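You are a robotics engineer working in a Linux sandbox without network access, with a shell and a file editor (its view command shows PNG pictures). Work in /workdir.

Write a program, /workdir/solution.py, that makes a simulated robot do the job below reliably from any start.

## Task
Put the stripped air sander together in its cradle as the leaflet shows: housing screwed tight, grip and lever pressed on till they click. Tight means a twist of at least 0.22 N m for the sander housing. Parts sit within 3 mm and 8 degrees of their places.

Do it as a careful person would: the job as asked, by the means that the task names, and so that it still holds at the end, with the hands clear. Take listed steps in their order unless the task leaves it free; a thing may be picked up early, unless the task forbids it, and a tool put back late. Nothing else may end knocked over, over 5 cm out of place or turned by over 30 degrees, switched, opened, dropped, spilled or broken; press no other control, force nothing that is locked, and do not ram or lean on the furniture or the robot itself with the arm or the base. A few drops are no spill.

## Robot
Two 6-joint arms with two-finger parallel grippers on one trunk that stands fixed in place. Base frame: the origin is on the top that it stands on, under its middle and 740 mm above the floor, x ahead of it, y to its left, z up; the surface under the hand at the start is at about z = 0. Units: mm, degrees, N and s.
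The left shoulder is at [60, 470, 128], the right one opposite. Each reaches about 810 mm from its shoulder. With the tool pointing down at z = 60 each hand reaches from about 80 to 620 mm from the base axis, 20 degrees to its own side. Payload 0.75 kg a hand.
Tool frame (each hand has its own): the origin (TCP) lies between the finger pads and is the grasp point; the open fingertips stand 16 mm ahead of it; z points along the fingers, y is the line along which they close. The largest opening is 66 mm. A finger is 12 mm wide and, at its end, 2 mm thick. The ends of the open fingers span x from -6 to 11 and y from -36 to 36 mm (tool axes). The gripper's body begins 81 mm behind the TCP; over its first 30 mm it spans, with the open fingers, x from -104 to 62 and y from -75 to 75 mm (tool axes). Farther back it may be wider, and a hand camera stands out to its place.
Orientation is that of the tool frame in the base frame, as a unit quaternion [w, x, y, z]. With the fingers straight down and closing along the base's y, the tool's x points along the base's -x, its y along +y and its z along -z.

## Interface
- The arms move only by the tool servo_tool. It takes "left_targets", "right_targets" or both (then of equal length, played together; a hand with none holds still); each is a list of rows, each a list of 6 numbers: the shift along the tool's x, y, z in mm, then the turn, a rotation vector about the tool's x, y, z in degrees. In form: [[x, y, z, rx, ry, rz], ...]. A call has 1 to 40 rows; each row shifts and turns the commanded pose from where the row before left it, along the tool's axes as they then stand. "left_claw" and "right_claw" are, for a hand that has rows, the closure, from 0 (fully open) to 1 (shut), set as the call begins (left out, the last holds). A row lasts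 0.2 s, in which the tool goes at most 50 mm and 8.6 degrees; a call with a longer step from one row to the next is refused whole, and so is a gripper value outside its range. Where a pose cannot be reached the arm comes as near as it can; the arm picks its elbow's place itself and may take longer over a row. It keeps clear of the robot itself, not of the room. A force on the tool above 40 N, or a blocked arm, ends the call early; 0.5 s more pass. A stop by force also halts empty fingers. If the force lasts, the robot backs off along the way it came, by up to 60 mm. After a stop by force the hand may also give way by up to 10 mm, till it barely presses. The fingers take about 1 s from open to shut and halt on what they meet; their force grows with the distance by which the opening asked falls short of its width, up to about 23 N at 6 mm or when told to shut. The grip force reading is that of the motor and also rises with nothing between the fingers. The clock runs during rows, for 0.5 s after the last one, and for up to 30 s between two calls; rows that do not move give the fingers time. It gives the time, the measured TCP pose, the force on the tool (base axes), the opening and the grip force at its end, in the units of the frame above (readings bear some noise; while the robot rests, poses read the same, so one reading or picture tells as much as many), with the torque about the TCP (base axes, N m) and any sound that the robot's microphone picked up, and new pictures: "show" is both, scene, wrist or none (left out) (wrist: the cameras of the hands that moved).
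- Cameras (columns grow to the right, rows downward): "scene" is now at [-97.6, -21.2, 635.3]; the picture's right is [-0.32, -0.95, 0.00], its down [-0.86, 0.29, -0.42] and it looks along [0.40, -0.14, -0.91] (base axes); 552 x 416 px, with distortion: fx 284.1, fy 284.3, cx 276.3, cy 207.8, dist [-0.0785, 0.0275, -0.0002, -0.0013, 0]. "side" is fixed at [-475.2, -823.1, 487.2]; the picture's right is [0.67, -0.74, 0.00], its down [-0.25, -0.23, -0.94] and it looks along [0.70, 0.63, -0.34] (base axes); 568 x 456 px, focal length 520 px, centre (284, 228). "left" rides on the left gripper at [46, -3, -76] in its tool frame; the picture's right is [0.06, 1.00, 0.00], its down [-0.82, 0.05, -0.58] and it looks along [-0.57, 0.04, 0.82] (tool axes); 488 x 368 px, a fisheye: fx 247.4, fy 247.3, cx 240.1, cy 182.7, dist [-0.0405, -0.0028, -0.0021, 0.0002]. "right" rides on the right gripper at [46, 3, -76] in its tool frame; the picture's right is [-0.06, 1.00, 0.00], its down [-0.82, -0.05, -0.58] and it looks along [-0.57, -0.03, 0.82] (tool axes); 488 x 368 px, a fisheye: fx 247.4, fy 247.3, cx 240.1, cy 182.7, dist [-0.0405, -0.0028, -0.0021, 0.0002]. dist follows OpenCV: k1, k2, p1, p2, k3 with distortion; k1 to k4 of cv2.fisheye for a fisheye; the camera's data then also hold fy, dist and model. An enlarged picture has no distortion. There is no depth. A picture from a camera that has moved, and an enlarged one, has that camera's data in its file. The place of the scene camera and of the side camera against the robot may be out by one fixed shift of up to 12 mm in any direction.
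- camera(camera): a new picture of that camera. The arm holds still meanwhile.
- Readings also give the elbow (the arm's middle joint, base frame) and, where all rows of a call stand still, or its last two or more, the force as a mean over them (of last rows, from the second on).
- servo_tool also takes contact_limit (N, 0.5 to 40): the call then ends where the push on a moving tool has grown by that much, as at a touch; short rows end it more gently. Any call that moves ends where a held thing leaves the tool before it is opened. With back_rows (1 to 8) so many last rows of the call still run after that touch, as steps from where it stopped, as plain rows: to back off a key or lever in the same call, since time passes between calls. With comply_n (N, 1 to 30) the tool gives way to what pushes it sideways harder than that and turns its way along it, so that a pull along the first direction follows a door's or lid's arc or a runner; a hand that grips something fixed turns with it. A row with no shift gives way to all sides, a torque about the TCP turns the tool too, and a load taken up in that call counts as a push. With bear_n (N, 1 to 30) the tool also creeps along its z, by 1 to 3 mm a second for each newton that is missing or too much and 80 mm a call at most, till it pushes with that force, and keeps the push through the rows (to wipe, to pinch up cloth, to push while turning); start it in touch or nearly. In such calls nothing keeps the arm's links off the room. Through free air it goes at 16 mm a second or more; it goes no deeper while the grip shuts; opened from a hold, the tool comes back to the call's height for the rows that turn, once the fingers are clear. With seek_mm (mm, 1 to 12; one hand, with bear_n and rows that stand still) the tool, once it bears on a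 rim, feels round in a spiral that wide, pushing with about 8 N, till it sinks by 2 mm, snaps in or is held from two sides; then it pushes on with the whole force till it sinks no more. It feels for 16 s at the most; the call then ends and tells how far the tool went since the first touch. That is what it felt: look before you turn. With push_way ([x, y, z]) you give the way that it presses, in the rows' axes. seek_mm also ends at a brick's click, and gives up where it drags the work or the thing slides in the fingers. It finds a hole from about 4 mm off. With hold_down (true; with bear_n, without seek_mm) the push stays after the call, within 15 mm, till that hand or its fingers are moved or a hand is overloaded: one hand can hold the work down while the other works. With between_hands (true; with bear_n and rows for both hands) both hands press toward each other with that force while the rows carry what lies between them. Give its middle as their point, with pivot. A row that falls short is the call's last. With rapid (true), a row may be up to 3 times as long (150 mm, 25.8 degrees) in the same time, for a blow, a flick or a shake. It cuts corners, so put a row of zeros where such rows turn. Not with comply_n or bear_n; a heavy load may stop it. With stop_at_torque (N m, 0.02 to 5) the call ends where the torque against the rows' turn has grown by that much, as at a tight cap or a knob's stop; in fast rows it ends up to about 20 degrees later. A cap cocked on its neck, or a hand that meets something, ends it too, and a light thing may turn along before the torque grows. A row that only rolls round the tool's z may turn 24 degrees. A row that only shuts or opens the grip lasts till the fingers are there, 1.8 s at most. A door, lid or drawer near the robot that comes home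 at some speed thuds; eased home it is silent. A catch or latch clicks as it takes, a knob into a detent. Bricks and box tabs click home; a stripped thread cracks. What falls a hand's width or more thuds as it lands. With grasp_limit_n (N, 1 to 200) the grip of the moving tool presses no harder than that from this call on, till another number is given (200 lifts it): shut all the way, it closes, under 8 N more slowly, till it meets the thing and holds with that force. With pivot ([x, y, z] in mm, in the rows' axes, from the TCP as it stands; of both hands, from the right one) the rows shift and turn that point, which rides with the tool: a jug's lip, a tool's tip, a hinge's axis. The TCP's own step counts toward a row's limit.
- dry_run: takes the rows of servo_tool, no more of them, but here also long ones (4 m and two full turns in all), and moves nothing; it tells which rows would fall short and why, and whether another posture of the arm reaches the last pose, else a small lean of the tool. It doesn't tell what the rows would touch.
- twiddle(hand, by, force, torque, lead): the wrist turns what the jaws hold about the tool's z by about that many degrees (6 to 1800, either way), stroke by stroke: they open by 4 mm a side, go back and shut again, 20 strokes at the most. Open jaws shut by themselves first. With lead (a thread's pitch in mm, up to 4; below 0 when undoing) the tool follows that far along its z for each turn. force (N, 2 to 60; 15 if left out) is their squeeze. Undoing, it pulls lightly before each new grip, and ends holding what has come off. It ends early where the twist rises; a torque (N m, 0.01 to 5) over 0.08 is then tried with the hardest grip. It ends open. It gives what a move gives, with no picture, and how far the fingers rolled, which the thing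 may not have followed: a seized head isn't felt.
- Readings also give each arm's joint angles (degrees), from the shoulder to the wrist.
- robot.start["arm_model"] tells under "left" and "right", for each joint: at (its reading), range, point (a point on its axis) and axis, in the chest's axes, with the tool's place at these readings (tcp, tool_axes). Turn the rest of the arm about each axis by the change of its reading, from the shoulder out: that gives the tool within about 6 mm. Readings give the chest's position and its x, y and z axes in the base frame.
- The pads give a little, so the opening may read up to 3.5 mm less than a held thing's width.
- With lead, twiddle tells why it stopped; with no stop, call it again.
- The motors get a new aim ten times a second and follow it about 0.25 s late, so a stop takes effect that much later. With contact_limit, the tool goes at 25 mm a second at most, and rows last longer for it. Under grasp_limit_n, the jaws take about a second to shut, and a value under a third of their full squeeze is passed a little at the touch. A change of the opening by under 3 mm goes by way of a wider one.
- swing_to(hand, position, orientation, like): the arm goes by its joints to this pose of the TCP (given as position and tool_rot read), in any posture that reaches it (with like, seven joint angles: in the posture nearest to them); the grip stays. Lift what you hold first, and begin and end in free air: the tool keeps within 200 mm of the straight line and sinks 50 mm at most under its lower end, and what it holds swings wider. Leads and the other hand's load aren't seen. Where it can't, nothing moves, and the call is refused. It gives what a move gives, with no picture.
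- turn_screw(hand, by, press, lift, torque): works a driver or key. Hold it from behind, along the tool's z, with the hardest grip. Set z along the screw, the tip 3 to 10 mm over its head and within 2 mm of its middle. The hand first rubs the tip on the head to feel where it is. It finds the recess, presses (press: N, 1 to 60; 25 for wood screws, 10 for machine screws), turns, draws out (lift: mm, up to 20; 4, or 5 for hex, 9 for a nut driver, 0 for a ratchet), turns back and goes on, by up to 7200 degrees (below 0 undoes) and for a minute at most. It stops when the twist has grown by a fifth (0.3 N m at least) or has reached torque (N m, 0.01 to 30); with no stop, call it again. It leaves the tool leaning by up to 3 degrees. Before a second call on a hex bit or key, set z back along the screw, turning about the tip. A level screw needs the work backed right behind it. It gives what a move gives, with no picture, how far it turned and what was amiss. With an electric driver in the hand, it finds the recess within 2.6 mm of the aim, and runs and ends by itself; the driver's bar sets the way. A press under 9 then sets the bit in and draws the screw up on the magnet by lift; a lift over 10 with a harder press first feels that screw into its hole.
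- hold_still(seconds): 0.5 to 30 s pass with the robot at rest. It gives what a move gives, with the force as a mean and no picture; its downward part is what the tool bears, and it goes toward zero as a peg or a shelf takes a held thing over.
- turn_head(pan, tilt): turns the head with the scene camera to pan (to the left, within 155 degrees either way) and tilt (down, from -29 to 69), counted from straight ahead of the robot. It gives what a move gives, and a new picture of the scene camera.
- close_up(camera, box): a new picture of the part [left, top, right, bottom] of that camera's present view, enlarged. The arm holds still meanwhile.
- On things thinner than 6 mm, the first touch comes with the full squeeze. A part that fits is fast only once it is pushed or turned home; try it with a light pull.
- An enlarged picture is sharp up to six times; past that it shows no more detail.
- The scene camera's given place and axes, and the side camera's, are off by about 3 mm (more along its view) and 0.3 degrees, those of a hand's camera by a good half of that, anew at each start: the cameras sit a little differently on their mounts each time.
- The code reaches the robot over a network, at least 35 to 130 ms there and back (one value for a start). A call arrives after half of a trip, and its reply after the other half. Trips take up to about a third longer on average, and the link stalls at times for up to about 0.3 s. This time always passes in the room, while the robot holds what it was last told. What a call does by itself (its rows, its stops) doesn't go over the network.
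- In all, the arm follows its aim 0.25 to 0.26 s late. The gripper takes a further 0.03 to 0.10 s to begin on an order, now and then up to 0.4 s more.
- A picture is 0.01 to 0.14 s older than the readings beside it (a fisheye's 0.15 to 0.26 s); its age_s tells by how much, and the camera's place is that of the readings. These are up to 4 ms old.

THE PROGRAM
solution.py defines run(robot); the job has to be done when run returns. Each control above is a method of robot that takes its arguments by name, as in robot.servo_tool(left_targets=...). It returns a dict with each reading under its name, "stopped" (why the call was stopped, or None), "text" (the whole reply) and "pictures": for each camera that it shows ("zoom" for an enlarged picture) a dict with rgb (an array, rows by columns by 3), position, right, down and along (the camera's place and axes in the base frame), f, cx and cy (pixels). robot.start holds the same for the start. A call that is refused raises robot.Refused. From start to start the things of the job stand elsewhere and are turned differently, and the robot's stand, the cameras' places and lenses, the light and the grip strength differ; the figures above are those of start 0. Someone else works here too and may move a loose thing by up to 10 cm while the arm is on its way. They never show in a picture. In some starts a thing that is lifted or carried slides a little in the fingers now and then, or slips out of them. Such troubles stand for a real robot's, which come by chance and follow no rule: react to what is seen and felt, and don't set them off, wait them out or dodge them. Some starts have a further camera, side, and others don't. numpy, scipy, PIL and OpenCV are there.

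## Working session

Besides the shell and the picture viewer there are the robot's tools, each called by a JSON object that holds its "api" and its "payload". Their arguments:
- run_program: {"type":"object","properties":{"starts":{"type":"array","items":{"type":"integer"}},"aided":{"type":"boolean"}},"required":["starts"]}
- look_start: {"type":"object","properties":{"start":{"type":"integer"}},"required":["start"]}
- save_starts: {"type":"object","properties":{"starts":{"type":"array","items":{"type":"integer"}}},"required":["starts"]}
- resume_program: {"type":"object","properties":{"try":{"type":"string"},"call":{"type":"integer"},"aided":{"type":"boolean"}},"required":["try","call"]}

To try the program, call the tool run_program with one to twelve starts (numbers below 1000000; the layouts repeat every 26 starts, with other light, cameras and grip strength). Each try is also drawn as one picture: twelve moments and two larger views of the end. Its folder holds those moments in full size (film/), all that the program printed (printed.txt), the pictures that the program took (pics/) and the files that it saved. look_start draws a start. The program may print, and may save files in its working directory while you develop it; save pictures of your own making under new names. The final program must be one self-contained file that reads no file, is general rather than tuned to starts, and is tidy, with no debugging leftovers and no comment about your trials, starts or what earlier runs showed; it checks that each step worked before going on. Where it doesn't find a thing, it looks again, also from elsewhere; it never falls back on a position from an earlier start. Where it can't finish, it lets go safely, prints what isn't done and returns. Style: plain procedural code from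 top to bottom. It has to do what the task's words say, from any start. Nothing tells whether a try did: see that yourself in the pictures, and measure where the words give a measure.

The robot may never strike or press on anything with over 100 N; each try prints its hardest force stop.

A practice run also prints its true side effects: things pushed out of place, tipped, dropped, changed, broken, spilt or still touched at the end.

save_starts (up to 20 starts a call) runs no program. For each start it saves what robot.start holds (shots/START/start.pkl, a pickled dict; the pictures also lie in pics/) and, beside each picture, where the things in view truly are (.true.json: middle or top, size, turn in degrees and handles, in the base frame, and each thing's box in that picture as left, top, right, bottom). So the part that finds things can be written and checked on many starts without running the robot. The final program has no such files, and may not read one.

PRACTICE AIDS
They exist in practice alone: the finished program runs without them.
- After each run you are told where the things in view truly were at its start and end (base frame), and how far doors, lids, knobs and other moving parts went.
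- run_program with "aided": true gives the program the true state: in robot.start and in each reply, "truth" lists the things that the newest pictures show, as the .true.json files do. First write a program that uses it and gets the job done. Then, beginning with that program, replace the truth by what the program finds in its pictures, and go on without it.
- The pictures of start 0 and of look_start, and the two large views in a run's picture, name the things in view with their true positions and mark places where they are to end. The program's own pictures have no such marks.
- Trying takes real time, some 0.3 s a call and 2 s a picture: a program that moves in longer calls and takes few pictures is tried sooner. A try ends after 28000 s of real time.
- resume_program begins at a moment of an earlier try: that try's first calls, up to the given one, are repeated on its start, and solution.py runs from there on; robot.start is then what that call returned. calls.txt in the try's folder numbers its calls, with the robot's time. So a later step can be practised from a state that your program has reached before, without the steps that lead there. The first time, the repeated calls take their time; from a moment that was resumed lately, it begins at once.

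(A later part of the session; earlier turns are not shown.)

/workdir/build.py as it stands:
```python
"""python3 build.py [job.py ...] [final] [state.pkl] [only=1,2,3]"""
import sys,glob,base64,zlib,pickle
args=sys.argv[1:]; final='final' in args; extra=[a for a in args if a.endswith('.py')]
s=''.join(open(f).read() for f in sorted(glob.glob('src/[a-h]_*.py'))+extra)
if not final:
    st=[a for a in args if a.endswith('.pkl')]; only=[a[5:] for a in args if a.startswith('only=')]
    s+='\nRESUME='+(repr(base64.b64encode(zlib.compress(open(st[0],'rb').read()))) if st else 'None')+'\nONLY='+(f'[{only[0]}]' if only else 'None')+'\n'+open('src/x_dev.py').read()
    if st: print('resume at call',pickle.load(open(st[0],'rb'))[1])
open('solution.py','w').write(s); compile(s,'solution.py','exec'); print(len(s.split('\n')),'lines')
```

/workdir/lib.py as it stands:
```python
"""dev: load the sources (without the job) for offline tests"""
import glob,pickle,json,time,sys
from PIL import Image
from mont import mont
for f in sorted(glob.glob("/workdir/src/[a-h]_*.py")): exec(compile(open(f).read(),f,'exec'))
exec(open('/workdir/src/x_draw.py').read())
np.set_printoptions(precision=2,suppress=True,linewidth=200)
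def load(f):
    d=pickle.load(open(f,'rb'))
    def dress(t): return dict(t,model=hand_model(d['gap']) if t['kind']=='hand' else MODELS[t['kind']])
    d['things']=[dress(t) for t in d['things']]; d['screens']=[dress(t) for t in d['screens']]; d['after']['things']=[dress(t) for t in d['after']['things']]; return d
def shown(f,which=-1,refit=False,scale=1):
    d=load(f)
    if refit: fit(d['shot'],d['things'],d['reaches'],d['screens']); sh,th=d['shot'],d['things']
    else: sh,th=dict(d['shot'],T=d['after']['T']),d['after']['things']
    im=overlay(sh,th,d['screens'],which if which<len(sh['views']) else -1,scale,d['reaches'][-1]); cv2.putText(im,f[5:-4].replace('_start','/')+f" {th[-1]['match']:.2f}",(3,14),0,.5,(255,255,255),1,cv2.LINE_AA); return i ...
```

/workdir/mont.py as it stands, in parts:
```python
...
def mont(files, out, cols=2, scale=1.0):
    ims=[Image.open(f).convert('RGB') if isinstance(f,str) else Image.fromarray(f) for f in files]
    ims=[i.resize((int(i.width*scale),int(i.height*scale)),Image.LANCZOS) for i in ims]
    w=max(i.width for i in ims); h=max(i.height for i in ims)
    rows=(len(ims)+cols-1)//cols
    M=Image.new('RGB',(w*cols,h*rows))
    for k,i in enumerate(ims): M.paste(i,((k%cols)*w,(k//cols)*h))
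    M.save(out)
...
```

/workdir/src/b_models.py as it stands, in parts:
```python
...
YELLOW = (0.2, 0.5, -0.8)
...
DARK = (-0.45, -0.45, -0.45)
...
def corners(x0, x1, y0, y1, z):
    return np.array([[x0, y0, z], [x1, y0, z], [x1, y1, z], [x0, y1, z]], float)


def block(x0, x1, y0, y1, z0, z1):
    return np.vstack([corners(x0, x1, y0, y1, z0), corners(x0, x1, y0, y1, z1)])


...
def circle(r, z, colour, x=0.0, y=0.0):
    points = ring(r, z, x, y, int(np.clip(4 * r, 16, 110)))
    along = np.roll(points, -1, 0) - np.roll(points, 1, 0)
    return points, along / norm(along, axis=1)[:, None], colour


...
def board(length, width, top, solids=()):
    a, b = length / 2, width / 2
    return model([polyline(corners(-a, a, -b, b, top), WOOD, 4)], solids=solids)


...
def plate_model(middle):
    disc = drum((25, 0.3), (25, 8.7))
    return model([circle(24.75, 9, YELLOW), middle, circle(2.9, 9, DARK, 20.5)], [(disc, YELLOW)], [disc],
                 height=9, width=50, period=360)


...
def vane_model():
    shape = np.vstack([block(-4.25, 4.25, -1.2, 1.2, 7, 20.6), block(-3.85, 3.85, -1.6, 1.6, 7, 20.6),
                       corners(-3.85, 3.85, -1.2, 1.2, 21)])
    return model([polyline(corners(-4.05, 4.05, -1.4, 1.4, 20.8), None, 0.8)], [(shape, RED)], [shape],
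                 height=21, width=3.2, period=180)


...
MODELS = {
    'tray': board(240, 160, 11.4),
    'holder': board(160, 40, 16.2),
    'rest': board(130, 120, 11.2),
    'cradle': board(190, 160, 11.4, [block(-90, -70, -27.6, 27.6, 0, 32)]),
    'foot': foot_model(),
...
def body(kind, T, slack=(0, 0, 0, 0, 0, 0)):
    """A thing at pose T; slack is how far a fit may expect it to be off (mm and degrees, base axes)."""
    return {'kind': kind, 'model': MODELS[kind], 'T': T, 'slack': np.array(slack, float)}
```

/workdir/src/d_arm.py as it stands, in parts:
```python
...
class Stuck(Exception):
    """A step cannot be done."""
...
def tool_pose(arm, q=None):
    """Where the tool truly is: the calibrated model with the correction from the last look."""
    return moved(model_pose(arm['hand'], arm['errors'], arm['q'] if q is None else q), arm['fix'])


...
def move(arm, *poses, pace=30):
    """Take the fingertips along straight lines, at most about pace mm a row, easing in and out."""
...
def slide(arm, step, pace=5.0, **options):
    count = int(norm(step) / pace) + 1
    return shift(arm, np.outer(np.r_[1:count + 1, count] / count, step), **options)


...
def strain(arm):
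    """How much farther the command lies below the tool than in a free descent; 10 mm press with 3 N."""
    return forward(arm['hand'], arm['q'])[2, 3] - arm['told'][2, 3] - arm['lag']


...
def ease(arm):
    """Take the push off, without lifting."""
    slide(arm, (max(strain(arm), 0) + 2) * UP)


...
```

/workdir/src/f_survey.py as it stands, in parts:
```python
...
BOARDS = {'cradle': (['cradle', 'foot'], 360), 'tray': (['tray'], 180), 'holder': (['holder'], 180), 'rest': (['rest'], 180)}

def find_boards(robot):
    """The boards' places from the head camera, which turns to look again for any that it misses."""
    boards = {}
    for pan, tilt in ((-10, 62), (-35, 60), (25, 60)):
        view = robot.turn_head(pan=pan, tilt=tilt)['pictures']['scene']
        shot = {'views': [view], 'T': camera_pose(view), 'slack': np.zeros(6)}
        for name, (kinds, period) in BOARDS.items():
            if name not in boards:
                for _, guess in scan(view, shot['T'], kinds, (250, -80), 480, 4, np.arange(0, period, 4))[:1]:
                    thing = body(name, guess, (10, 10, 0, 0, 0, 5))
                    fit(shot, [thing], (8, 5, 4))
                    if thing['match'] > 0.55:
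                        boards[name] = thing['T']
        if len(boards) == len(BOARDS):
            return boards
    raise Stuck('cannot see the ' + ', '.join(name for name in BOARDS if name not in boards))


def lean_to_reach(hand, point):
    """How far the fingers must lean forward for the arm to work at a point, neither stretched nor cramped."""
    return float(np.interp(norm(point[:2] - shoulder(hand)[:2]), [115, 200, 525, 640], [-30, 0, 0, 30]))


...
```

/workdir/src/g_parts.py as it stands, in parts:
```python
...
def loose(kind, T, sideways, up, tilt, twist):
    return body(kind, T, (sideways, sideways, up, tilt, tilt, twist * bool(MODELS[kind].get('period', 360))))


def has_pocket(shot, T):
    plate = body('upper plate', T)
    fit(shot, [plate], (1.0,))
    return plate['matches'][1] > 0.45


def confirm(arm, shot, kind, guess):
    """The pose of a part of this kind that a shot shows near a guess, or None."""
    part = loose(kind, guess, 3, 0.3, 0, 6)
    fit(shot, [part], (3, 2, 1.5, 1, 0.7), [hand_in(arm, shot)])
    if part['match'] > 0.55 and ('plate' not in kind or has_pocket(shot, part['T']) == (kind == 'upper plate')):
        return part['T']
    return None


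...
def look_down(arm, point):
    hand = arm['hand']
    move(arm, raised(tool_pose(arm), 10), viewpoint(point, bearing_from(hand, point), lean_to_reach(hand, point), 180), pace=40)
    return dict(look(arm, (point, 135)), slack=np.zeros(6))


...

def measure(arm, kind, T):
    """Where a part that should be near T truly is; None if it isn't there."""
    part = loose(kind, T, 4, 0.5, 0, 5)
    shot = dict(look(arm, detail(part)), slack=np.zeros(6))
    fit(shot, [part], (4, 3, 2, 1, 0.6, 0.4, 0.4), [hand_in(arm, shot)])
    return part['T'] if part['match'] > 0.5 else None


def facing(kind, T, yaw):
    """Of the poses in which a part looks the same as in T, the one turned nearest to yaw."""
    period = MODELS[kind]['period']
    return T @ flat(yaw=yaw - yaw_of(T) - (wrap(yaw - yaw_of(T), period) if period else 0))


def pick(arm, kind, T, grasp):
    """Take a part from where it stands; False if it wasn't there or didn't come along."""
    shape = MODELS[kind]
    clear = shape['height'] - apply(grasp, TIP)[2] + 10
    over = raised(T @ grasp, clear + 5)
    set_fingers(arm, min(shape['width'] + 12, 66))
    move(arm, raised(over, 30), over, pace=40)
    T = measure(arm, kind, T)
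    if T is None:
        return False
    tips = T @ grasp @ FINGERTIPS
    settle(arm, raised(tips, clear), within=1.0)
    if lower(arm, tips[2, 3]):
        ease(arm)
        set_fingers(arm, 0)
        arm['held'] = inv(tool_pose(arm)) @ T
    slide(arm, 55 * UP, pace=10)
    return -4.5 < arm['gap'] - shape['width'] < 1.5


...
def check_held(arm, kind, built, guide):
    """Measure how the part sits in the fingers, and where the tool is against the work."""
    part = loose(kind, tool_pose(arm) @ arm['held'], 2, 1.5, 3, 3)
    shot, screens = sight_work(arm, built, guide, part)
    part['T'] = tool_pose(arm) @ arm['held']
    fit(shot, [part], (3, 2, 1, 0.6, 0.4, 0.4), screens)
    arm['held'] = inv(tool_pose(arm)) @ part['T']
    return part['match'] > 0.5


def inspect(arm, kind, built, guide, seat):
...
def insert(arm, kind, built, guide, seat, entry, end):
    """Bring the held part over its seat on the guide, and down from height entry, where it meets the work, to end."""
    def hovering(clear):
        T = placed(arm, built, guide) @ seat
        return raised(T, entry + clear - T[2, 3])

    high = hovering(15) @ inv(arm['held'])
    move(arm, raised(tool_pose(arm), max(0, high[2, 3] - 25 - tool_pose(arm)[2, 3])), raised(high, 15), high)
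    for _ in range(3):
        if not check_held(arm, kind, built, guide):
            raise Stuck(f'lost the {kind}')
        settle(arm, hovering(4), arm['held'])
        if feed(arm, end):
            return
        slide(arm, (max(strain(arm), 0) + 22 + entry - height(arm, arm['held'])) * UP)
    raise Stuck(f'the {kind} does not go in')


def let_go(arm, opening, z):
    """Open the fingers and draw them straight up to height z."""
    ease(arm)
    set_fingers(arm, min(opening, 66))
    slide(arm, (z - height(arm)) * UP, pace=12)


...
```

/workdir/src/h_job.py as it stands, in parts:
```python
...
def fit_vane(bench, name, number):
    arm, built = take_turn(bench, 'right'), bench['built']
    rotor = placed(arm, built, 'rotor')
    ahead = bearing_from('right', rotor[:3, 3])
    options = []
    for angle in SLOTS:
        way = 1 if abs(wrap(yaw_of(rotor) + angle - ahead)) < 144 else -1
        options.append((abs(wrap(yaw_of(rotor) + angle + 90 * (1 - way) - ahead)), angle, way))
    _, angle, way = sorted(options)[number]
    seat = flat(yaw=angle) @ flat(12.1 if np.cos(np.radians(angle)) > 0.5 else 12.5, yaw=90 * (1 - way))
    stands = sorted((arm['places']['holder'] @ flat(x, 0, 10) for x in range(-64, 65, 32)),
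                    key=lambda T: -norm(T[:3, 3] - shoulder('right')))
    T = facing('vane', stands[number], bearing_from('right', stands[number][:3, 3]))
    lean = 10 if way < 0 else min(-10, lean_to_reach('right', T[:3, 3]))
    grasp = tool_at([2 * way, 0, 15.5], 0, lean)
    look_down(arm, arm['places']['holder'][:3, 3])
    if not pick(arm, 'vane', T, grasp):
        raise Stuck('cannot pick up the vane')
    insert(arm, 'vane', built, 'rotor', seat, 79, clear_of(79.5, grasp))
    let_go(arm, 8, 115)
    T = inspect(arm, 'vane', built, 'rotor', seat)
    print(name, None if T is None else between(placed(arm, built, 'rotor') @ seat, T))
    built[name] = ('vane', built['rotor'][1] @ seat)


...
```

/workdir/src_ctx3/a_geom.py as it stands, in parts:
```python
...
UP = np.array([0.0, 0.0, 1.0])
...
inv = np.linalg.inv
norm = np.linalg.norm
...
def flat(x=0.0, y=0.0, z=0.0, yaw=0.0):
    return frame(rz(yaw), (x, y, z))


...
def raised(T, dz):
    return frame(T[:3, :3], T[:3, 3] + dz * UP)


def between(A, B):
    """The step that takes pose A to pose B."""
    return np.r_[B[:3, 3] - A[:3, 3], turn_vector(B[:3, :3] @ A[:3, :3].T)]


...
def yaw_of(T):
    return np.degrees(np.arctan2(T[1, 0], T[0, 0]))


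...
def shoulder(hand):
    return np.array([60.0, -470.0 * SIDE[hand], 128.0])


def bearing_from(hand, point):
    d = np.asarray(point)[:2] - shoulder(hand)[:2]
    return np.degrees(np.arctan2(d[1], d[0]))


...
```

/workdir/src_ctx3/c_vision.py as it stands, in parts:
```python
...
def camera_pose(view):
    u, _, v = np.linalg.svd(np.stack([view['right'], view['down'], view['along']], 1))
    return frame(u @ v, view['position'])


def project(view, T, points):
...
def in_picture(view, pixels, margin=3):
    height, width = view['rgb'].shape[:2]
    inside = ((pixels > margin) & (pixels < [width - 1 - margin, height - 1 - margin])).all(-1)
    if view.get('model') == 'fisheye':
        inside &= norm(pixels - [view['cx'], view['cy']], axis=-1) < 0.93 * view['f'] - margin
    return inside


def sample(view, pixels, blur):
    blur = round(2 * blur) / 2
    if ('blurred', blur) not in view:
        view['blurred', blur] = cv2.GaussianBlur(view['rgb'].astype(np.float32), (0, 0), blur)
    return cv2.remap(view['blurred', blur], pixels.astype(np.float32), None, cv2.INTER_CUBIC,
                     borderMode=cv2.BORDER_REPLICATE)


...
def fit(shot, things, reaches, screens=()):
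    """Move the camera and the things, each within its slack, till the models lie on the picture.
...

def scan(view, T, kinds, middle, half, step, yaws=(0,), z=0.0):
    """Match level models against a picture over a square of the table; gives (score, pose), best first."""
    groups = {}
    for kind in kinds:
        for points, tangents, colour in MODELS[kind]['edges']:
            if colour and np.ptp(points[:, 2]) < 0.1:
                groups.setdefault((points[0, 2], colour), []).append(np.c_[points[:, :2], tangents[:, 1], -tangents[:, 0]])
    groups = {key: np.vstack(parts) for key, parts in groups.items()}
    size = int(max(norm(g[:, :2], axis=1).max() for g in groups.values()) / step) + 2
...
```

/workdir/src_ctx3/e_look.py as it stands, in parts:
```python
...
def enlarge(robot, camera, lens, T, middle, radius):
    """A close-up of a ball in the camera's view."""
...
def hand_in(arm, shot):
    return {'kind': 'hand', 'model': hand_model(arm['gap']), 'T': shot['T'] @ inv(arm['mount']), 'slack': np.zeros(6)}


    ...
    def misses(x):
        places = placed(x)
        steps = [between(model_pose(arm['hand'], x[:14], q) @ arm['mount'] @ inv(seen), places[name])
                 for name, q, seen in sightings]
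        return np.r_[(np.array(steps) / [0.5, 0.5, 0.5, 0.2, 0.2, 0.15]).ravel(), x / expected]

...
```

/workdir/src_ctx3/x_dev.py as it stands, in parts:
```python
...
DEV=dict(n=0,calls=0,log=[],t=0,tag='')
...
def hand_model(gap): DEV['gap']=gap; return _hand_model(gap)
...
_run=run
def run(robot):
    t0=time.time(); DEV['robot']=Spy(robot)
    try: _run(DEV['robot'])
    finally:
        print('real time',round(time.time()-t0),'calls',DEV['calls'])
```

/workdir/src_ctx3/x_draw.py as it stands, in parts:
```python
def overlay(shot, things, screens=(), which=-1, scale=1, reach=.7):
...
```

View /workdir/tmp/a.png

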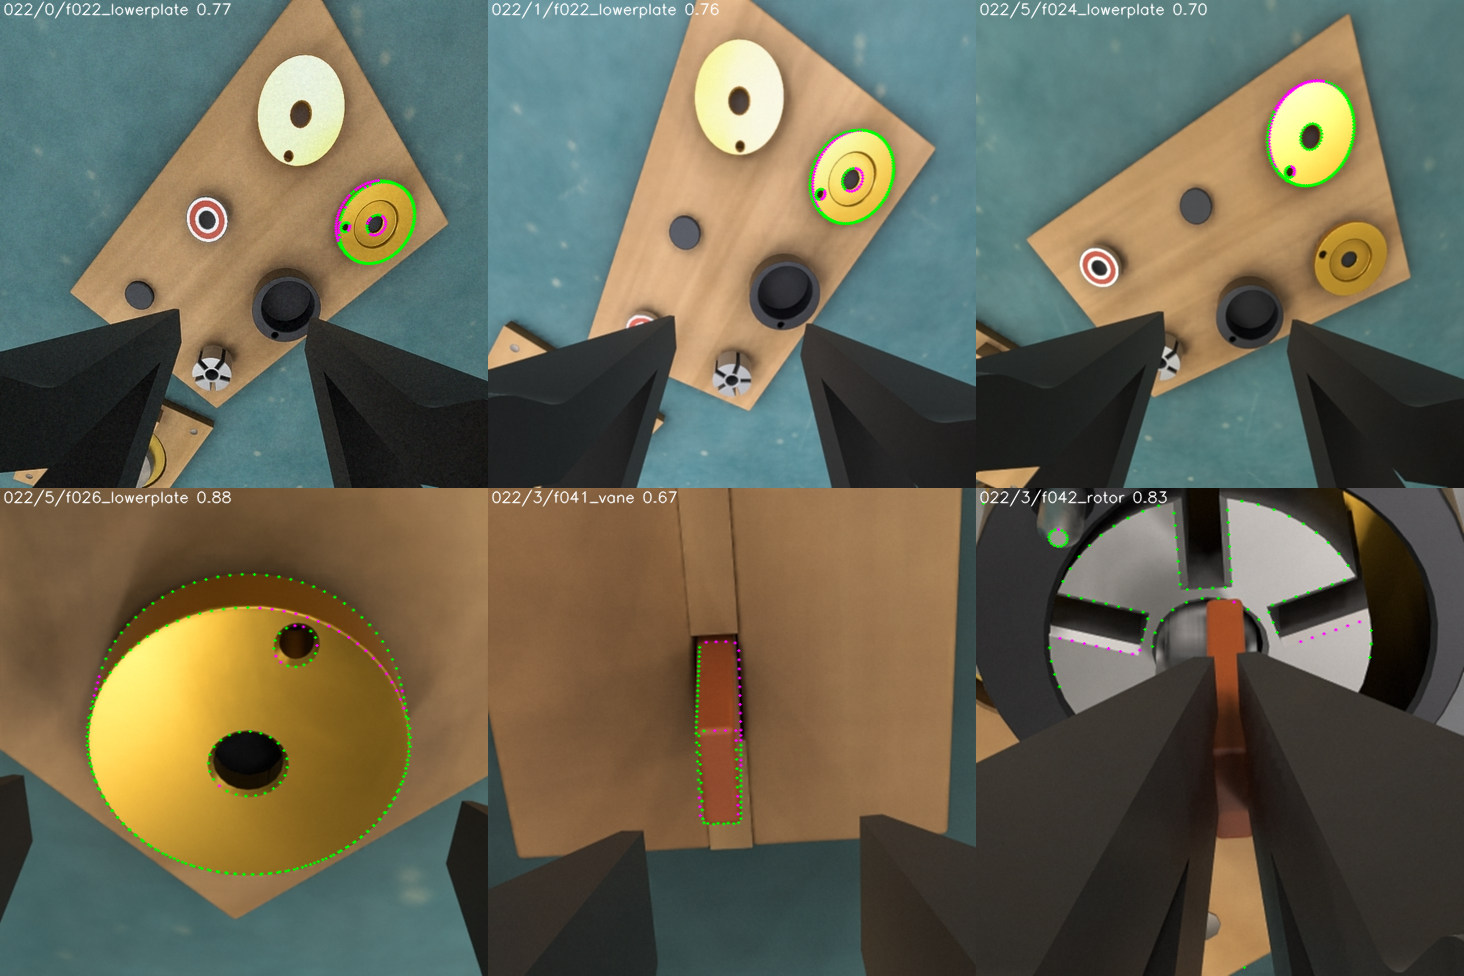

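```bash
cd /workdir && python3 - <<'EOF'
s=open('src/c_vision.py').read()
a=s.index('def scan(')
s=s[:a]+'''def edge_field(patch, colour):
    """How a patch's edges run, as complex numbers; without a colour, at twice the angle, so either contrast counts."""
    down, right = np.gradient(patch @ np.float32(colour) if colour else patch, axis=(0, 1))
    slope = -right - 1j * down
    if colour:
        return slope / (abs(slope) + 3)
    strength = np.sqrt((abs(slope) ** 2).sum(2)) + 1e-6
    return (slope ** 2).sum(2) / (strength * (strength + 4))


def scan(view, T, kinds, middle, half, step, yaws=(0,), z=0.0):
    """Match level models against a picture over a square of the table; gives (score, pose), best first."""
    groups = {}
    for kind in kinds:
        for points, tangents, colour in MODELS[kind]['edges']:
            for (x, y, height), (dx, dy, dz) in zip(points, tangents):
                if abs(dz) < 1e-3:
                    groups.setdefault((round(height, 1), colour), []).append((x + 1j * y, dy - 1j * dx))
    groups = {key: np.array(group).T for key, group in groups.items()}
    size, count = int(max(abs(g[0]).max() for g in groups.values()) / step) + 2, int(half / step)
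    axis = np.arange(-count - size, count + size + 1) * step
    x, y = np.meshgrid(middle[0] + axis, middle[1] + axis)
    scores = np.zeros((len(yaws), 2 * count + 1, 2 * count + 1), np.float32)
    for (height, colour), (points, normals) in groups.items():
        pixels = project(view, T, np.dstack([x, y, np.full(x.shape, z + height)]))
        inside = in_picture(view, pixels)
        pitch = np.median(norm(np.diff(pixels, axis=1), axis=2)[inside[:, 1:]]) if inside[:, 1:].any() else 1
        field = inside * edge_field(cv2.GaussianBlur(sample(view, pixels, np.clip(0.4 * pitch, 0.5, 8)), (0, 0), 0.8), colour)
        field = np.dstack([field.real, field.imag]).astype(np.float32)
        for score, spin in zip(scores, np.exp(1j * np.radians(yaws))):
            at, ways = np.round(points * spin / step) + size * (1 + 1j), (normals * spin) ** (1 if colour else 2)
            kernel = np.zeros((2 * size + 1, 2 * size + 1, 2), np.float32)
            np.add.at(kernel, (at.imag.astype(int), at.real.astype(int)), np.c_[ways.real, ways.imag])
            score += cv2.matchTemplate(field, kernel, cv2.TM_CCORR)
    best, which = scores.max(0) / sum(g.shape[1] for g in groups.values()), scores.argmax(0)
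    results = []
    for _ in range(5):
        row, column = np.unravel_index(best.argmax(), best.shape)
        if best[row, column] > 0:
            results.append((float(best[row, column]), flat(x[0, column + size], y[row + size, 0], z, yaws[which[row, column]])))
        cv2.circle(best, (int(column), int(row)), max(2, size // 2), 0, -1)
    return results


'''
open('src/c_vision.py','w').write(s)
s=open('src/b_models.py').read()
s=s.replace("circle(24.75, 9, YELLOW), middle, circle(2.9, 9, DARK, 20.5)], [(disc, YELLOW)]","circle(24.75, 9, None), middle, circle(2.9, 9, DARK, 20.5)], [(disc, None)]")
s=s.replace("""    shape = np.vstack([block(-4.25, 4.25, -1.2, 1.2, 7, 20.6), block(-3.85, 3.85, -1.6, 1.6, 7, 20.6),
                       corners(-3.85, 3.85, -1.2, 1.2, 21)])""","""    shape = np.vstack([block(-4.25, 4.25, -1.2, 1.2, 0.4, 20.6), block(-3.85, 3.85, -1.6, 1.6, 0.4, 20.6),
                       block(-3.85, 3.85, -1.2, 1.2, 0, 21)])""")
s=s.replace("'holder': board(160, 40, 16.2),","'holder': board(160, 40, 16.2, [block(-80, 80, -20, 20, 0, 16.2)]),")
open('src/b_models.py','w').write(s)
EOF
cat > t22.py <<'EOF'
from lib import *
for f in sorted(glob.glob('runs/0[12][0-9]_start*/f001_cradle.pkl'))[-9:]:
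    d=load(f); v=d['shot']['views'][0]; t=time.time()
    r=[scan(v,d['shot']['T'],['cradle','foot'],(250,-80),200,4,np.arange(a,a+180,4))[0] for a in (0,180)]; print(f,round(yaw_of(d['after']['things'][0]['T'])),[(round(s,3),g[:2,3],yaw_of(g).round()) for s,g in r],time.time()-t)
for f in ['runs/018_start3/f041_rotor.pkl','runs/018_start3/f033_cylinder.pkl','runs/022_start0/f022_lowerplate.pkl','runs/022_start1/f022_lowerplate.pkl','runs/022_start5/f024_lowerplate.pkl']:
    d=load(f); k=d['things'][0]['kind']; T=d['after']['things'][0]['T']; t=time.time()
    r=scan(d['shot']['views'][-1],d['shot']['T'],[k],T[:2,3]+[-10,-20],135,1.5,np.arange(0,MODELS[k]['period'],6),18); print(k,round(time.time()-t,2),[(round(s,2),between(T,facing(k,g,yaw_of(T)))[[0,1,5]].round()) for s,g in r])
    for s,g in r[:3]:
        p=loose(k,g,3,.3,0,6); fit(d['shot'],[p],(3,2,1.5,1,.7),d['screens']); print('    ',round(p['match'],2),p['matches'][:4],has_pocket(d['shot'],p['T']) if 'plate' in k else '')
EOF
python3 t22.py; grep -n "gap\|holder" runs/022_start3/printed.txt | head; tail -12 runs/022_start3/calls.txt | cut -c1-200
```

```text
runs/013_start0/f001_cradle.pkl -90 [(0.415, array([ 214., -100.]), np.float64(92.0)), (0.462, array([ 214., -100.]), np.float64(-88.0))] 1.2421307563781738
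runs/013_start1/f001_cradle.pkl -90 [(0.374, array([ 270., -100.]), np.float64(92.0)), (0.427, array([ 266., -100.]), np.float64(-92.0))] 1.2055201530456543
runs/013_start8/f001_cradle.pkl -90 [(0.362, array([214., -88.]), np.float64(92.0)), (0.424, array([214., -88.]), np.float64(-92.0))] 1.1578831672668457
runs/018_start0/f001_cradle.pkl -90 [(0.43, array([ 214., -100.]), np.float64(92.0)), (0.472, array([ 214., -100.]), np.float64(-92.0))] 1.151918888092041
runs/018_start3/f001_cradle.pkl -90 [(0.381, array([278., -56.]), np.float64(92.0)), (0.426, array([278., -56.]), np.float64(-88.0))] 1.2044332027435303
runs/022_start0/f001_cradle.pkl 90 [(0.415, array([ 214., -100.]), np.float64(92.0)), (0.462, array([ 214., -100.]), np.float64(-88.0))] 1.2579641342163086
runs/022_start1/f001_cradle.pkl 90 [(0.374, array([ 270., -100.]), np.float64(92.0)), (0.427, array([ 266., -100.]), np.float64(-92.0))] 1.3900823593139648
runs/022_start3/f001_cradle.pkl -90 [(0.381, array([278., -56.]), np.float64(92.0)), (0.422, array([278., -56.]), np.float64(-88.0))] 1.469437837600708
runs/022_start5/f001_cradle.pkl 90 [(0.384, array([214., -96.]), np.float64(92.0)), (0.441, array([214., -92.]), np.float64(-92.0))] 1.4190411567687988
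rotor 0.1 [(0.68, array([-1., -0.,  2.])), (0.34, array([ -2.,  19., -34.])), (0.26, array([-19.,   7.,  26.])), (0.25, array([-80.,  22., -34.])), (0.23, array([-12.,  18., -28.]))]
     0.81 [0.57 0.61 1.   0.61] 
     0.32 [0.22 0.28 0.39 0.28] 
     0.3 [0.48 0.39 0.17 0.  ] 
cylinder 0.45 [(0.77, array([ 0., -0., -2.])), (0.68, array([-72.,  85.,  70.])), (0.51, array([-10., -68., -32.])), (0.45, array([-10.,   8., -14.])), (0.4, array([  4.,  79., -68.]))]
     0.9 [0.96 0.76 0.44 1.  ] 
     0.35 [0.38 0.49 0.12 0.25] 
     0.21 [0.18 0.33 0.62 0.1 ] 
lower plate 0.47 [(0.9, array([-78.,  19.,  73.])), (0.86, array([-1., -0.,  1.])), (0.58, array([-20., -74.,  43.])), (0.48, array([ -36., -140.,   49.])), (0.4, array([ -38., -155.,   31.]))]
     1.0 [1. 1. 1. 1.] False
     0.82 [1.   0.42 0.88 0.74] True
     0.4 [0.43 0.   0.44 0.48] False
lower plate 0.49 [(0.91, array([-79., -18.,  75.])), (0.9, array([-1., -0.,  3.])), (0.64, array([ 23., -83.,  63.])), (0.49, array([  36., -155.,   69.])), (0.47, array([ 14., -72., 129.]))]
     0.98 [1.   1.   0.69 1.  ] False
     0.83 [1.   0.42 0.69 0.79] True
     0.53 [0.55 0.   0.44 0.65] False
lower plate 0.46 [(0.91, array([-1., -0.,  2.])), (0.82, array([ 74., -28., -70.])), (0.6, array([  53., -108.,  -10.])), (0.49, array([ 42., -92., -76.])), (0.41, array([ -56., -150.,  134.]))]
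     0.89 [1.   1.   0.75 0.79] False
     0.77 [1.   0.42 0.56 0.66] True
     0.54 [0.56 0.   0.69 0.62] False
3:   [f003_holder c3]  holder m1.00/100 [-1.69 -0.37  0.    0.    0.    0.58]
7:   [f007_holder c11] [ 0.05 -3.05  1.29  0.62 -0.05 -0.26] holder m1.00/100 
180 230.6 s close_up
181 232.8 s servo_tool
182 234.9 s servo_tool
183 236.5 s servo_tool
184 237.6 s servo_tool
185 238.6 s servo_tool
186 239.9 s servo_tool
187 241.9 s servo_tool
188 244.3 s servo_tool
189 244.3 s camera
190 244.4 s close_up
191 244.4 s close_up
```

```bash
cd /workdir && python3 - <<'EOF'
s=open('src/f_survey.py').read()
a=s.index("def find_boards"); b=s.index("def lean_to_reach")
s=s[:a]+'''def find_boards(robot):
    """The boards' places from the head camera, which turns to look again for any that it misses."""
    boards = {}
    for pan, tilt in ((-10, 62), (-35, 60), (25, 60)):
        view = robot.turn_head(pan=pan, tilt=tilt)['pictures']['scene']
        eye = camera_pose(view)
        for name, (kinds, period) in BOARDS.items():
            for _, rough in [] if name in boards else scan(view, eye, kinds, (250, -80), 480, 4, np.arange(0, period, 4))[:2]:
                zoom = enlarge(robot, 'scene', view, eye, rough[:3, 3], 150)
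                board = body(name, scan(zoom, eye, kinds, rough[:2, 3], 12, 3, np.arange(0, period, 2))[0][1], (8, 8, 0, 0, 0, 3))
                fit({'views': [view], 'T': eye, 'slack': np.zeros(6)}, [board], (6, 4, 4))
                if board['match'] > 0.55:
                    boards[name] = board['T']
                    break
        if len(boards) == len(BOARDS):
            return boards
    raise Stuck('cannot see the ' + ', '.join(name for name in BOARDS if name not in boards))


'''+s[b:]
open('src/f_survey.py','w').write(s)
s=open('src/g_parts.py').read()
s=s.replace("def has_pocket(",'''def surroundings(arm, shot):
    return [hand_in(arm, shot), *(body(name, T) for name, T in arm['places'].items())]


def has_pocket(''')
s=s.replace("fit(shot, [part], (3, 2, 1.5, 1, 0.7), [hand_in(arm, shot)])","fit(shot, [part], (3, 2, 1.5, 1, 0.7), surroundings(arm, shot))")
s=s.replace("fit(shot, [part], (4, 3, 2, 1, 0.6, 0.4, 0.4), [hand_in(arm, shot)])","fit(shot, [part], (4, 3, 2, 1, 0.6, 0.4, 0.4), surroundings(arm, shot))")
s=s.replace("part = loose(kind, T, 4, 0.5, 0, 5)","part = loose(kind, T, 4, 0.5, 1 if kind == 'vane' else 0, 5)")
s=s.replace("    slide(arm, 55 * UP, pace=10)\n","    move(arm, raised(tool_pose(arm), 55), pace=10)\n    print('   gap', arm['gap'])\n")
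s=s.replace("    slide(arm, (z - height(arm)) * UP, pace=12)\n","    move(arm, raised(tool_pose(arm), z - height(arm)), pace=10)\n")
s=s.replace("        slide(arm, (max(strain(arm), 0) + 22 + entry - height(arm, arm['held'])) * UP)\n","        ease(arm)\n        move(arm, raised(tool_pose(arm), 18 + entry - height(arm, arm['held'])), pace=10)\n")
s=s.replace("def measure(",'''def find_vane(arm):
    """Of the vanes in the holder, the one that is farthest from the shoulder."""
    places = arm['places']
    shot = look_down(arm, places['holder'][:3, 3])
    for _, guess in scan(shot['views'][0], shot['T'], ['holder'], places['holder'][:2, 3], 130, 3, np.arange(0, 180, 3))[:2]:
        holder = loose('holder', guess, 5, 0, 0, 3)
        fit(shot, [holder], (5, 3, 2, 1, 0.8), [hand_in(arm, shot)])
        if holder['match'] > 0.7:
            places['holder'] = holder['T']
            break
    stands = [places['holder'] @ flat(x, 0, 10) for x in range(-64, 65, 32)]
    for stand in sorted(stands, key=lambda T: -norm(T[:3, 3] - shoulder(arm['hand']))):
        T = confirm(arm, shot, 'vane', stand)
        if T is not None:
            return T
    raise Stuck('cannot find a vane')


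def measure(''')
open('src/g_parts.py','w').write(s)
s=open('src/h_job.py').read()
a=s.index("    stands = sorted("); b=s.index("    lean = 10 if")
s=s[:a]+"    T = find_vane(arm)\n    T = facing('vane', T, bearing_from('right', T[:3, 3]))\n"+s[b:]
s=s.replace("    look_down(arm, arm['places']['holder'][:3, 3])\n","")
open('src/h_job.py','w').write(s)
EOF
cat > t23.py <<'EOF'
from lib import *
d=load('runs/022_start3/f043_vane.pkl'); print(d['gap']); fit(d['shot'],d['things'],d['reaches'],d['screens']); p=d['things'][0]; print(p['match'],p['seen'],between(load('runs/022_start3/f043_vane.pkl')['things'][0]['T'],p['T']))
ims=[overlay(d['shot'],d['things'],d['screens'],reach=.4)]
d=load('runs/022_start3/f041_vane.pkl'); p=d['things'][0]; T0=p['T']; p['slack'][3:5]=1; sc=d['screens']+[body('holder',p['T']@flat(10,0,-10))]; fit(d['shot'],d['things'],d['reaches'],sc); print(p['match'],p['seen'],between(T0,p['T']))
ims+=[overlay(d['shot'],d['things'],sc,reach=.4)]
mont(ims,'tmp/a.png',2,1.3)
EOF
python3 t23.py
```

```text
1.8
0.7619047619047619 21 [-0.18  0.46 -0.17 -0.38  0.43 -0.21]
0.8 75 [ 0.78 -1.57 -0.01 -0.11 -0.31 -2.63]
```

View /workdir/tmp/a.png

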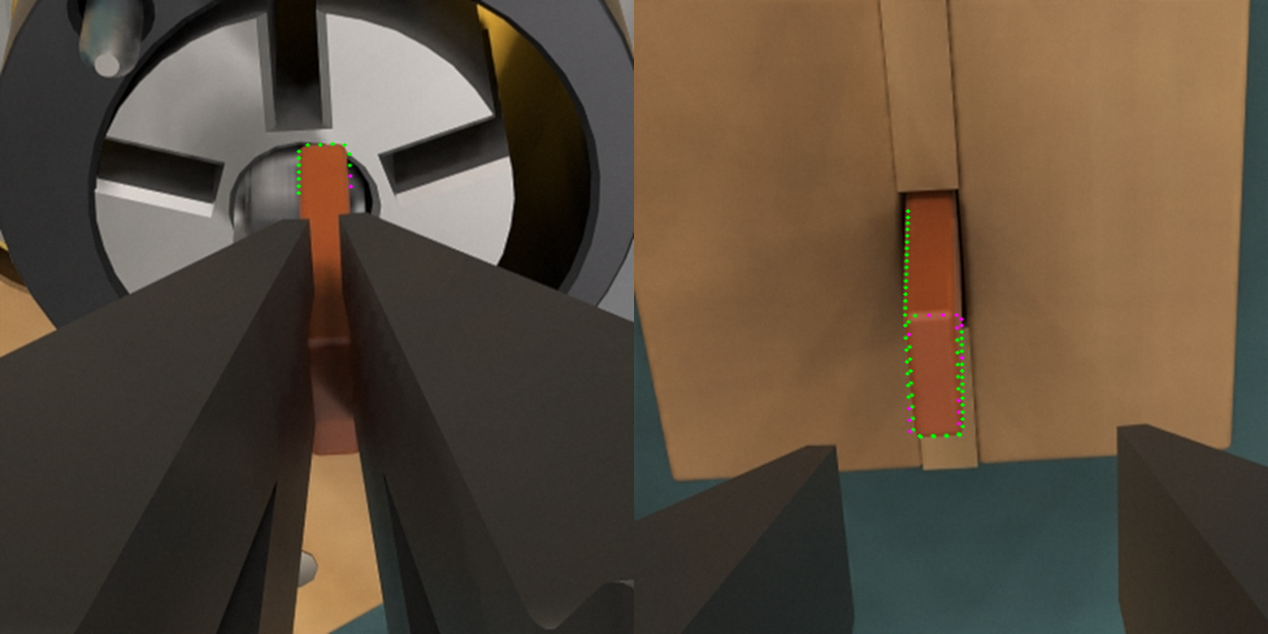

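```bash
cd /workdir && python3 - <<'EOF'
s=open('src/g_parts.py').read()
s=s.replace("""    part['T'] = tool_pose(arm) @ arm['held']
    fit(shot, [part], (3, 2, 1, 0.6, 0.4, 0.4), screens)
    arm['held'] = inv(tool_pose(arm)) @ part['T']
""","""    part['T'] = tool_pose(arm) @ arm['held']
    screens[0]['model'] = hand_model(part['model']['width'] + 1.5)
    fit(shot, [part], (3, 2, 1, 0.6, 0.4, 0.4), screens[:1])
    arm['held'] = inv(tool_pose(arm)) @ part['T']
    print('   held', arm['held'][:3, 3], arm['held'][1, :3])
""")
open('src/g_parts.py','w').write(s)
s=open('src/x_dev.py').read()
s=s.replace("""    try: _run(DEV['robot'])
    finally:
        print('real time',round(time.time()-t0),'calls',DEV['calls'])""","""    try: _run(DEV['robot'])
    except Exception as e:
        import traceback; tb=traceback.extract_tb(e.__traceback__); print('FAILED',repr(e),[(f.name,f.lineno) for f in tb[2:]])
    print('real time',round(time.time()-t0),'calls',DEV['calls'])
    print('\\n'*1400+' '.join(DEV.get('sum',[]))[-300:])""")
open('src/x_dev.py','w').write(s)
EOF
python3 build.py
```

```text
1142 lines
```

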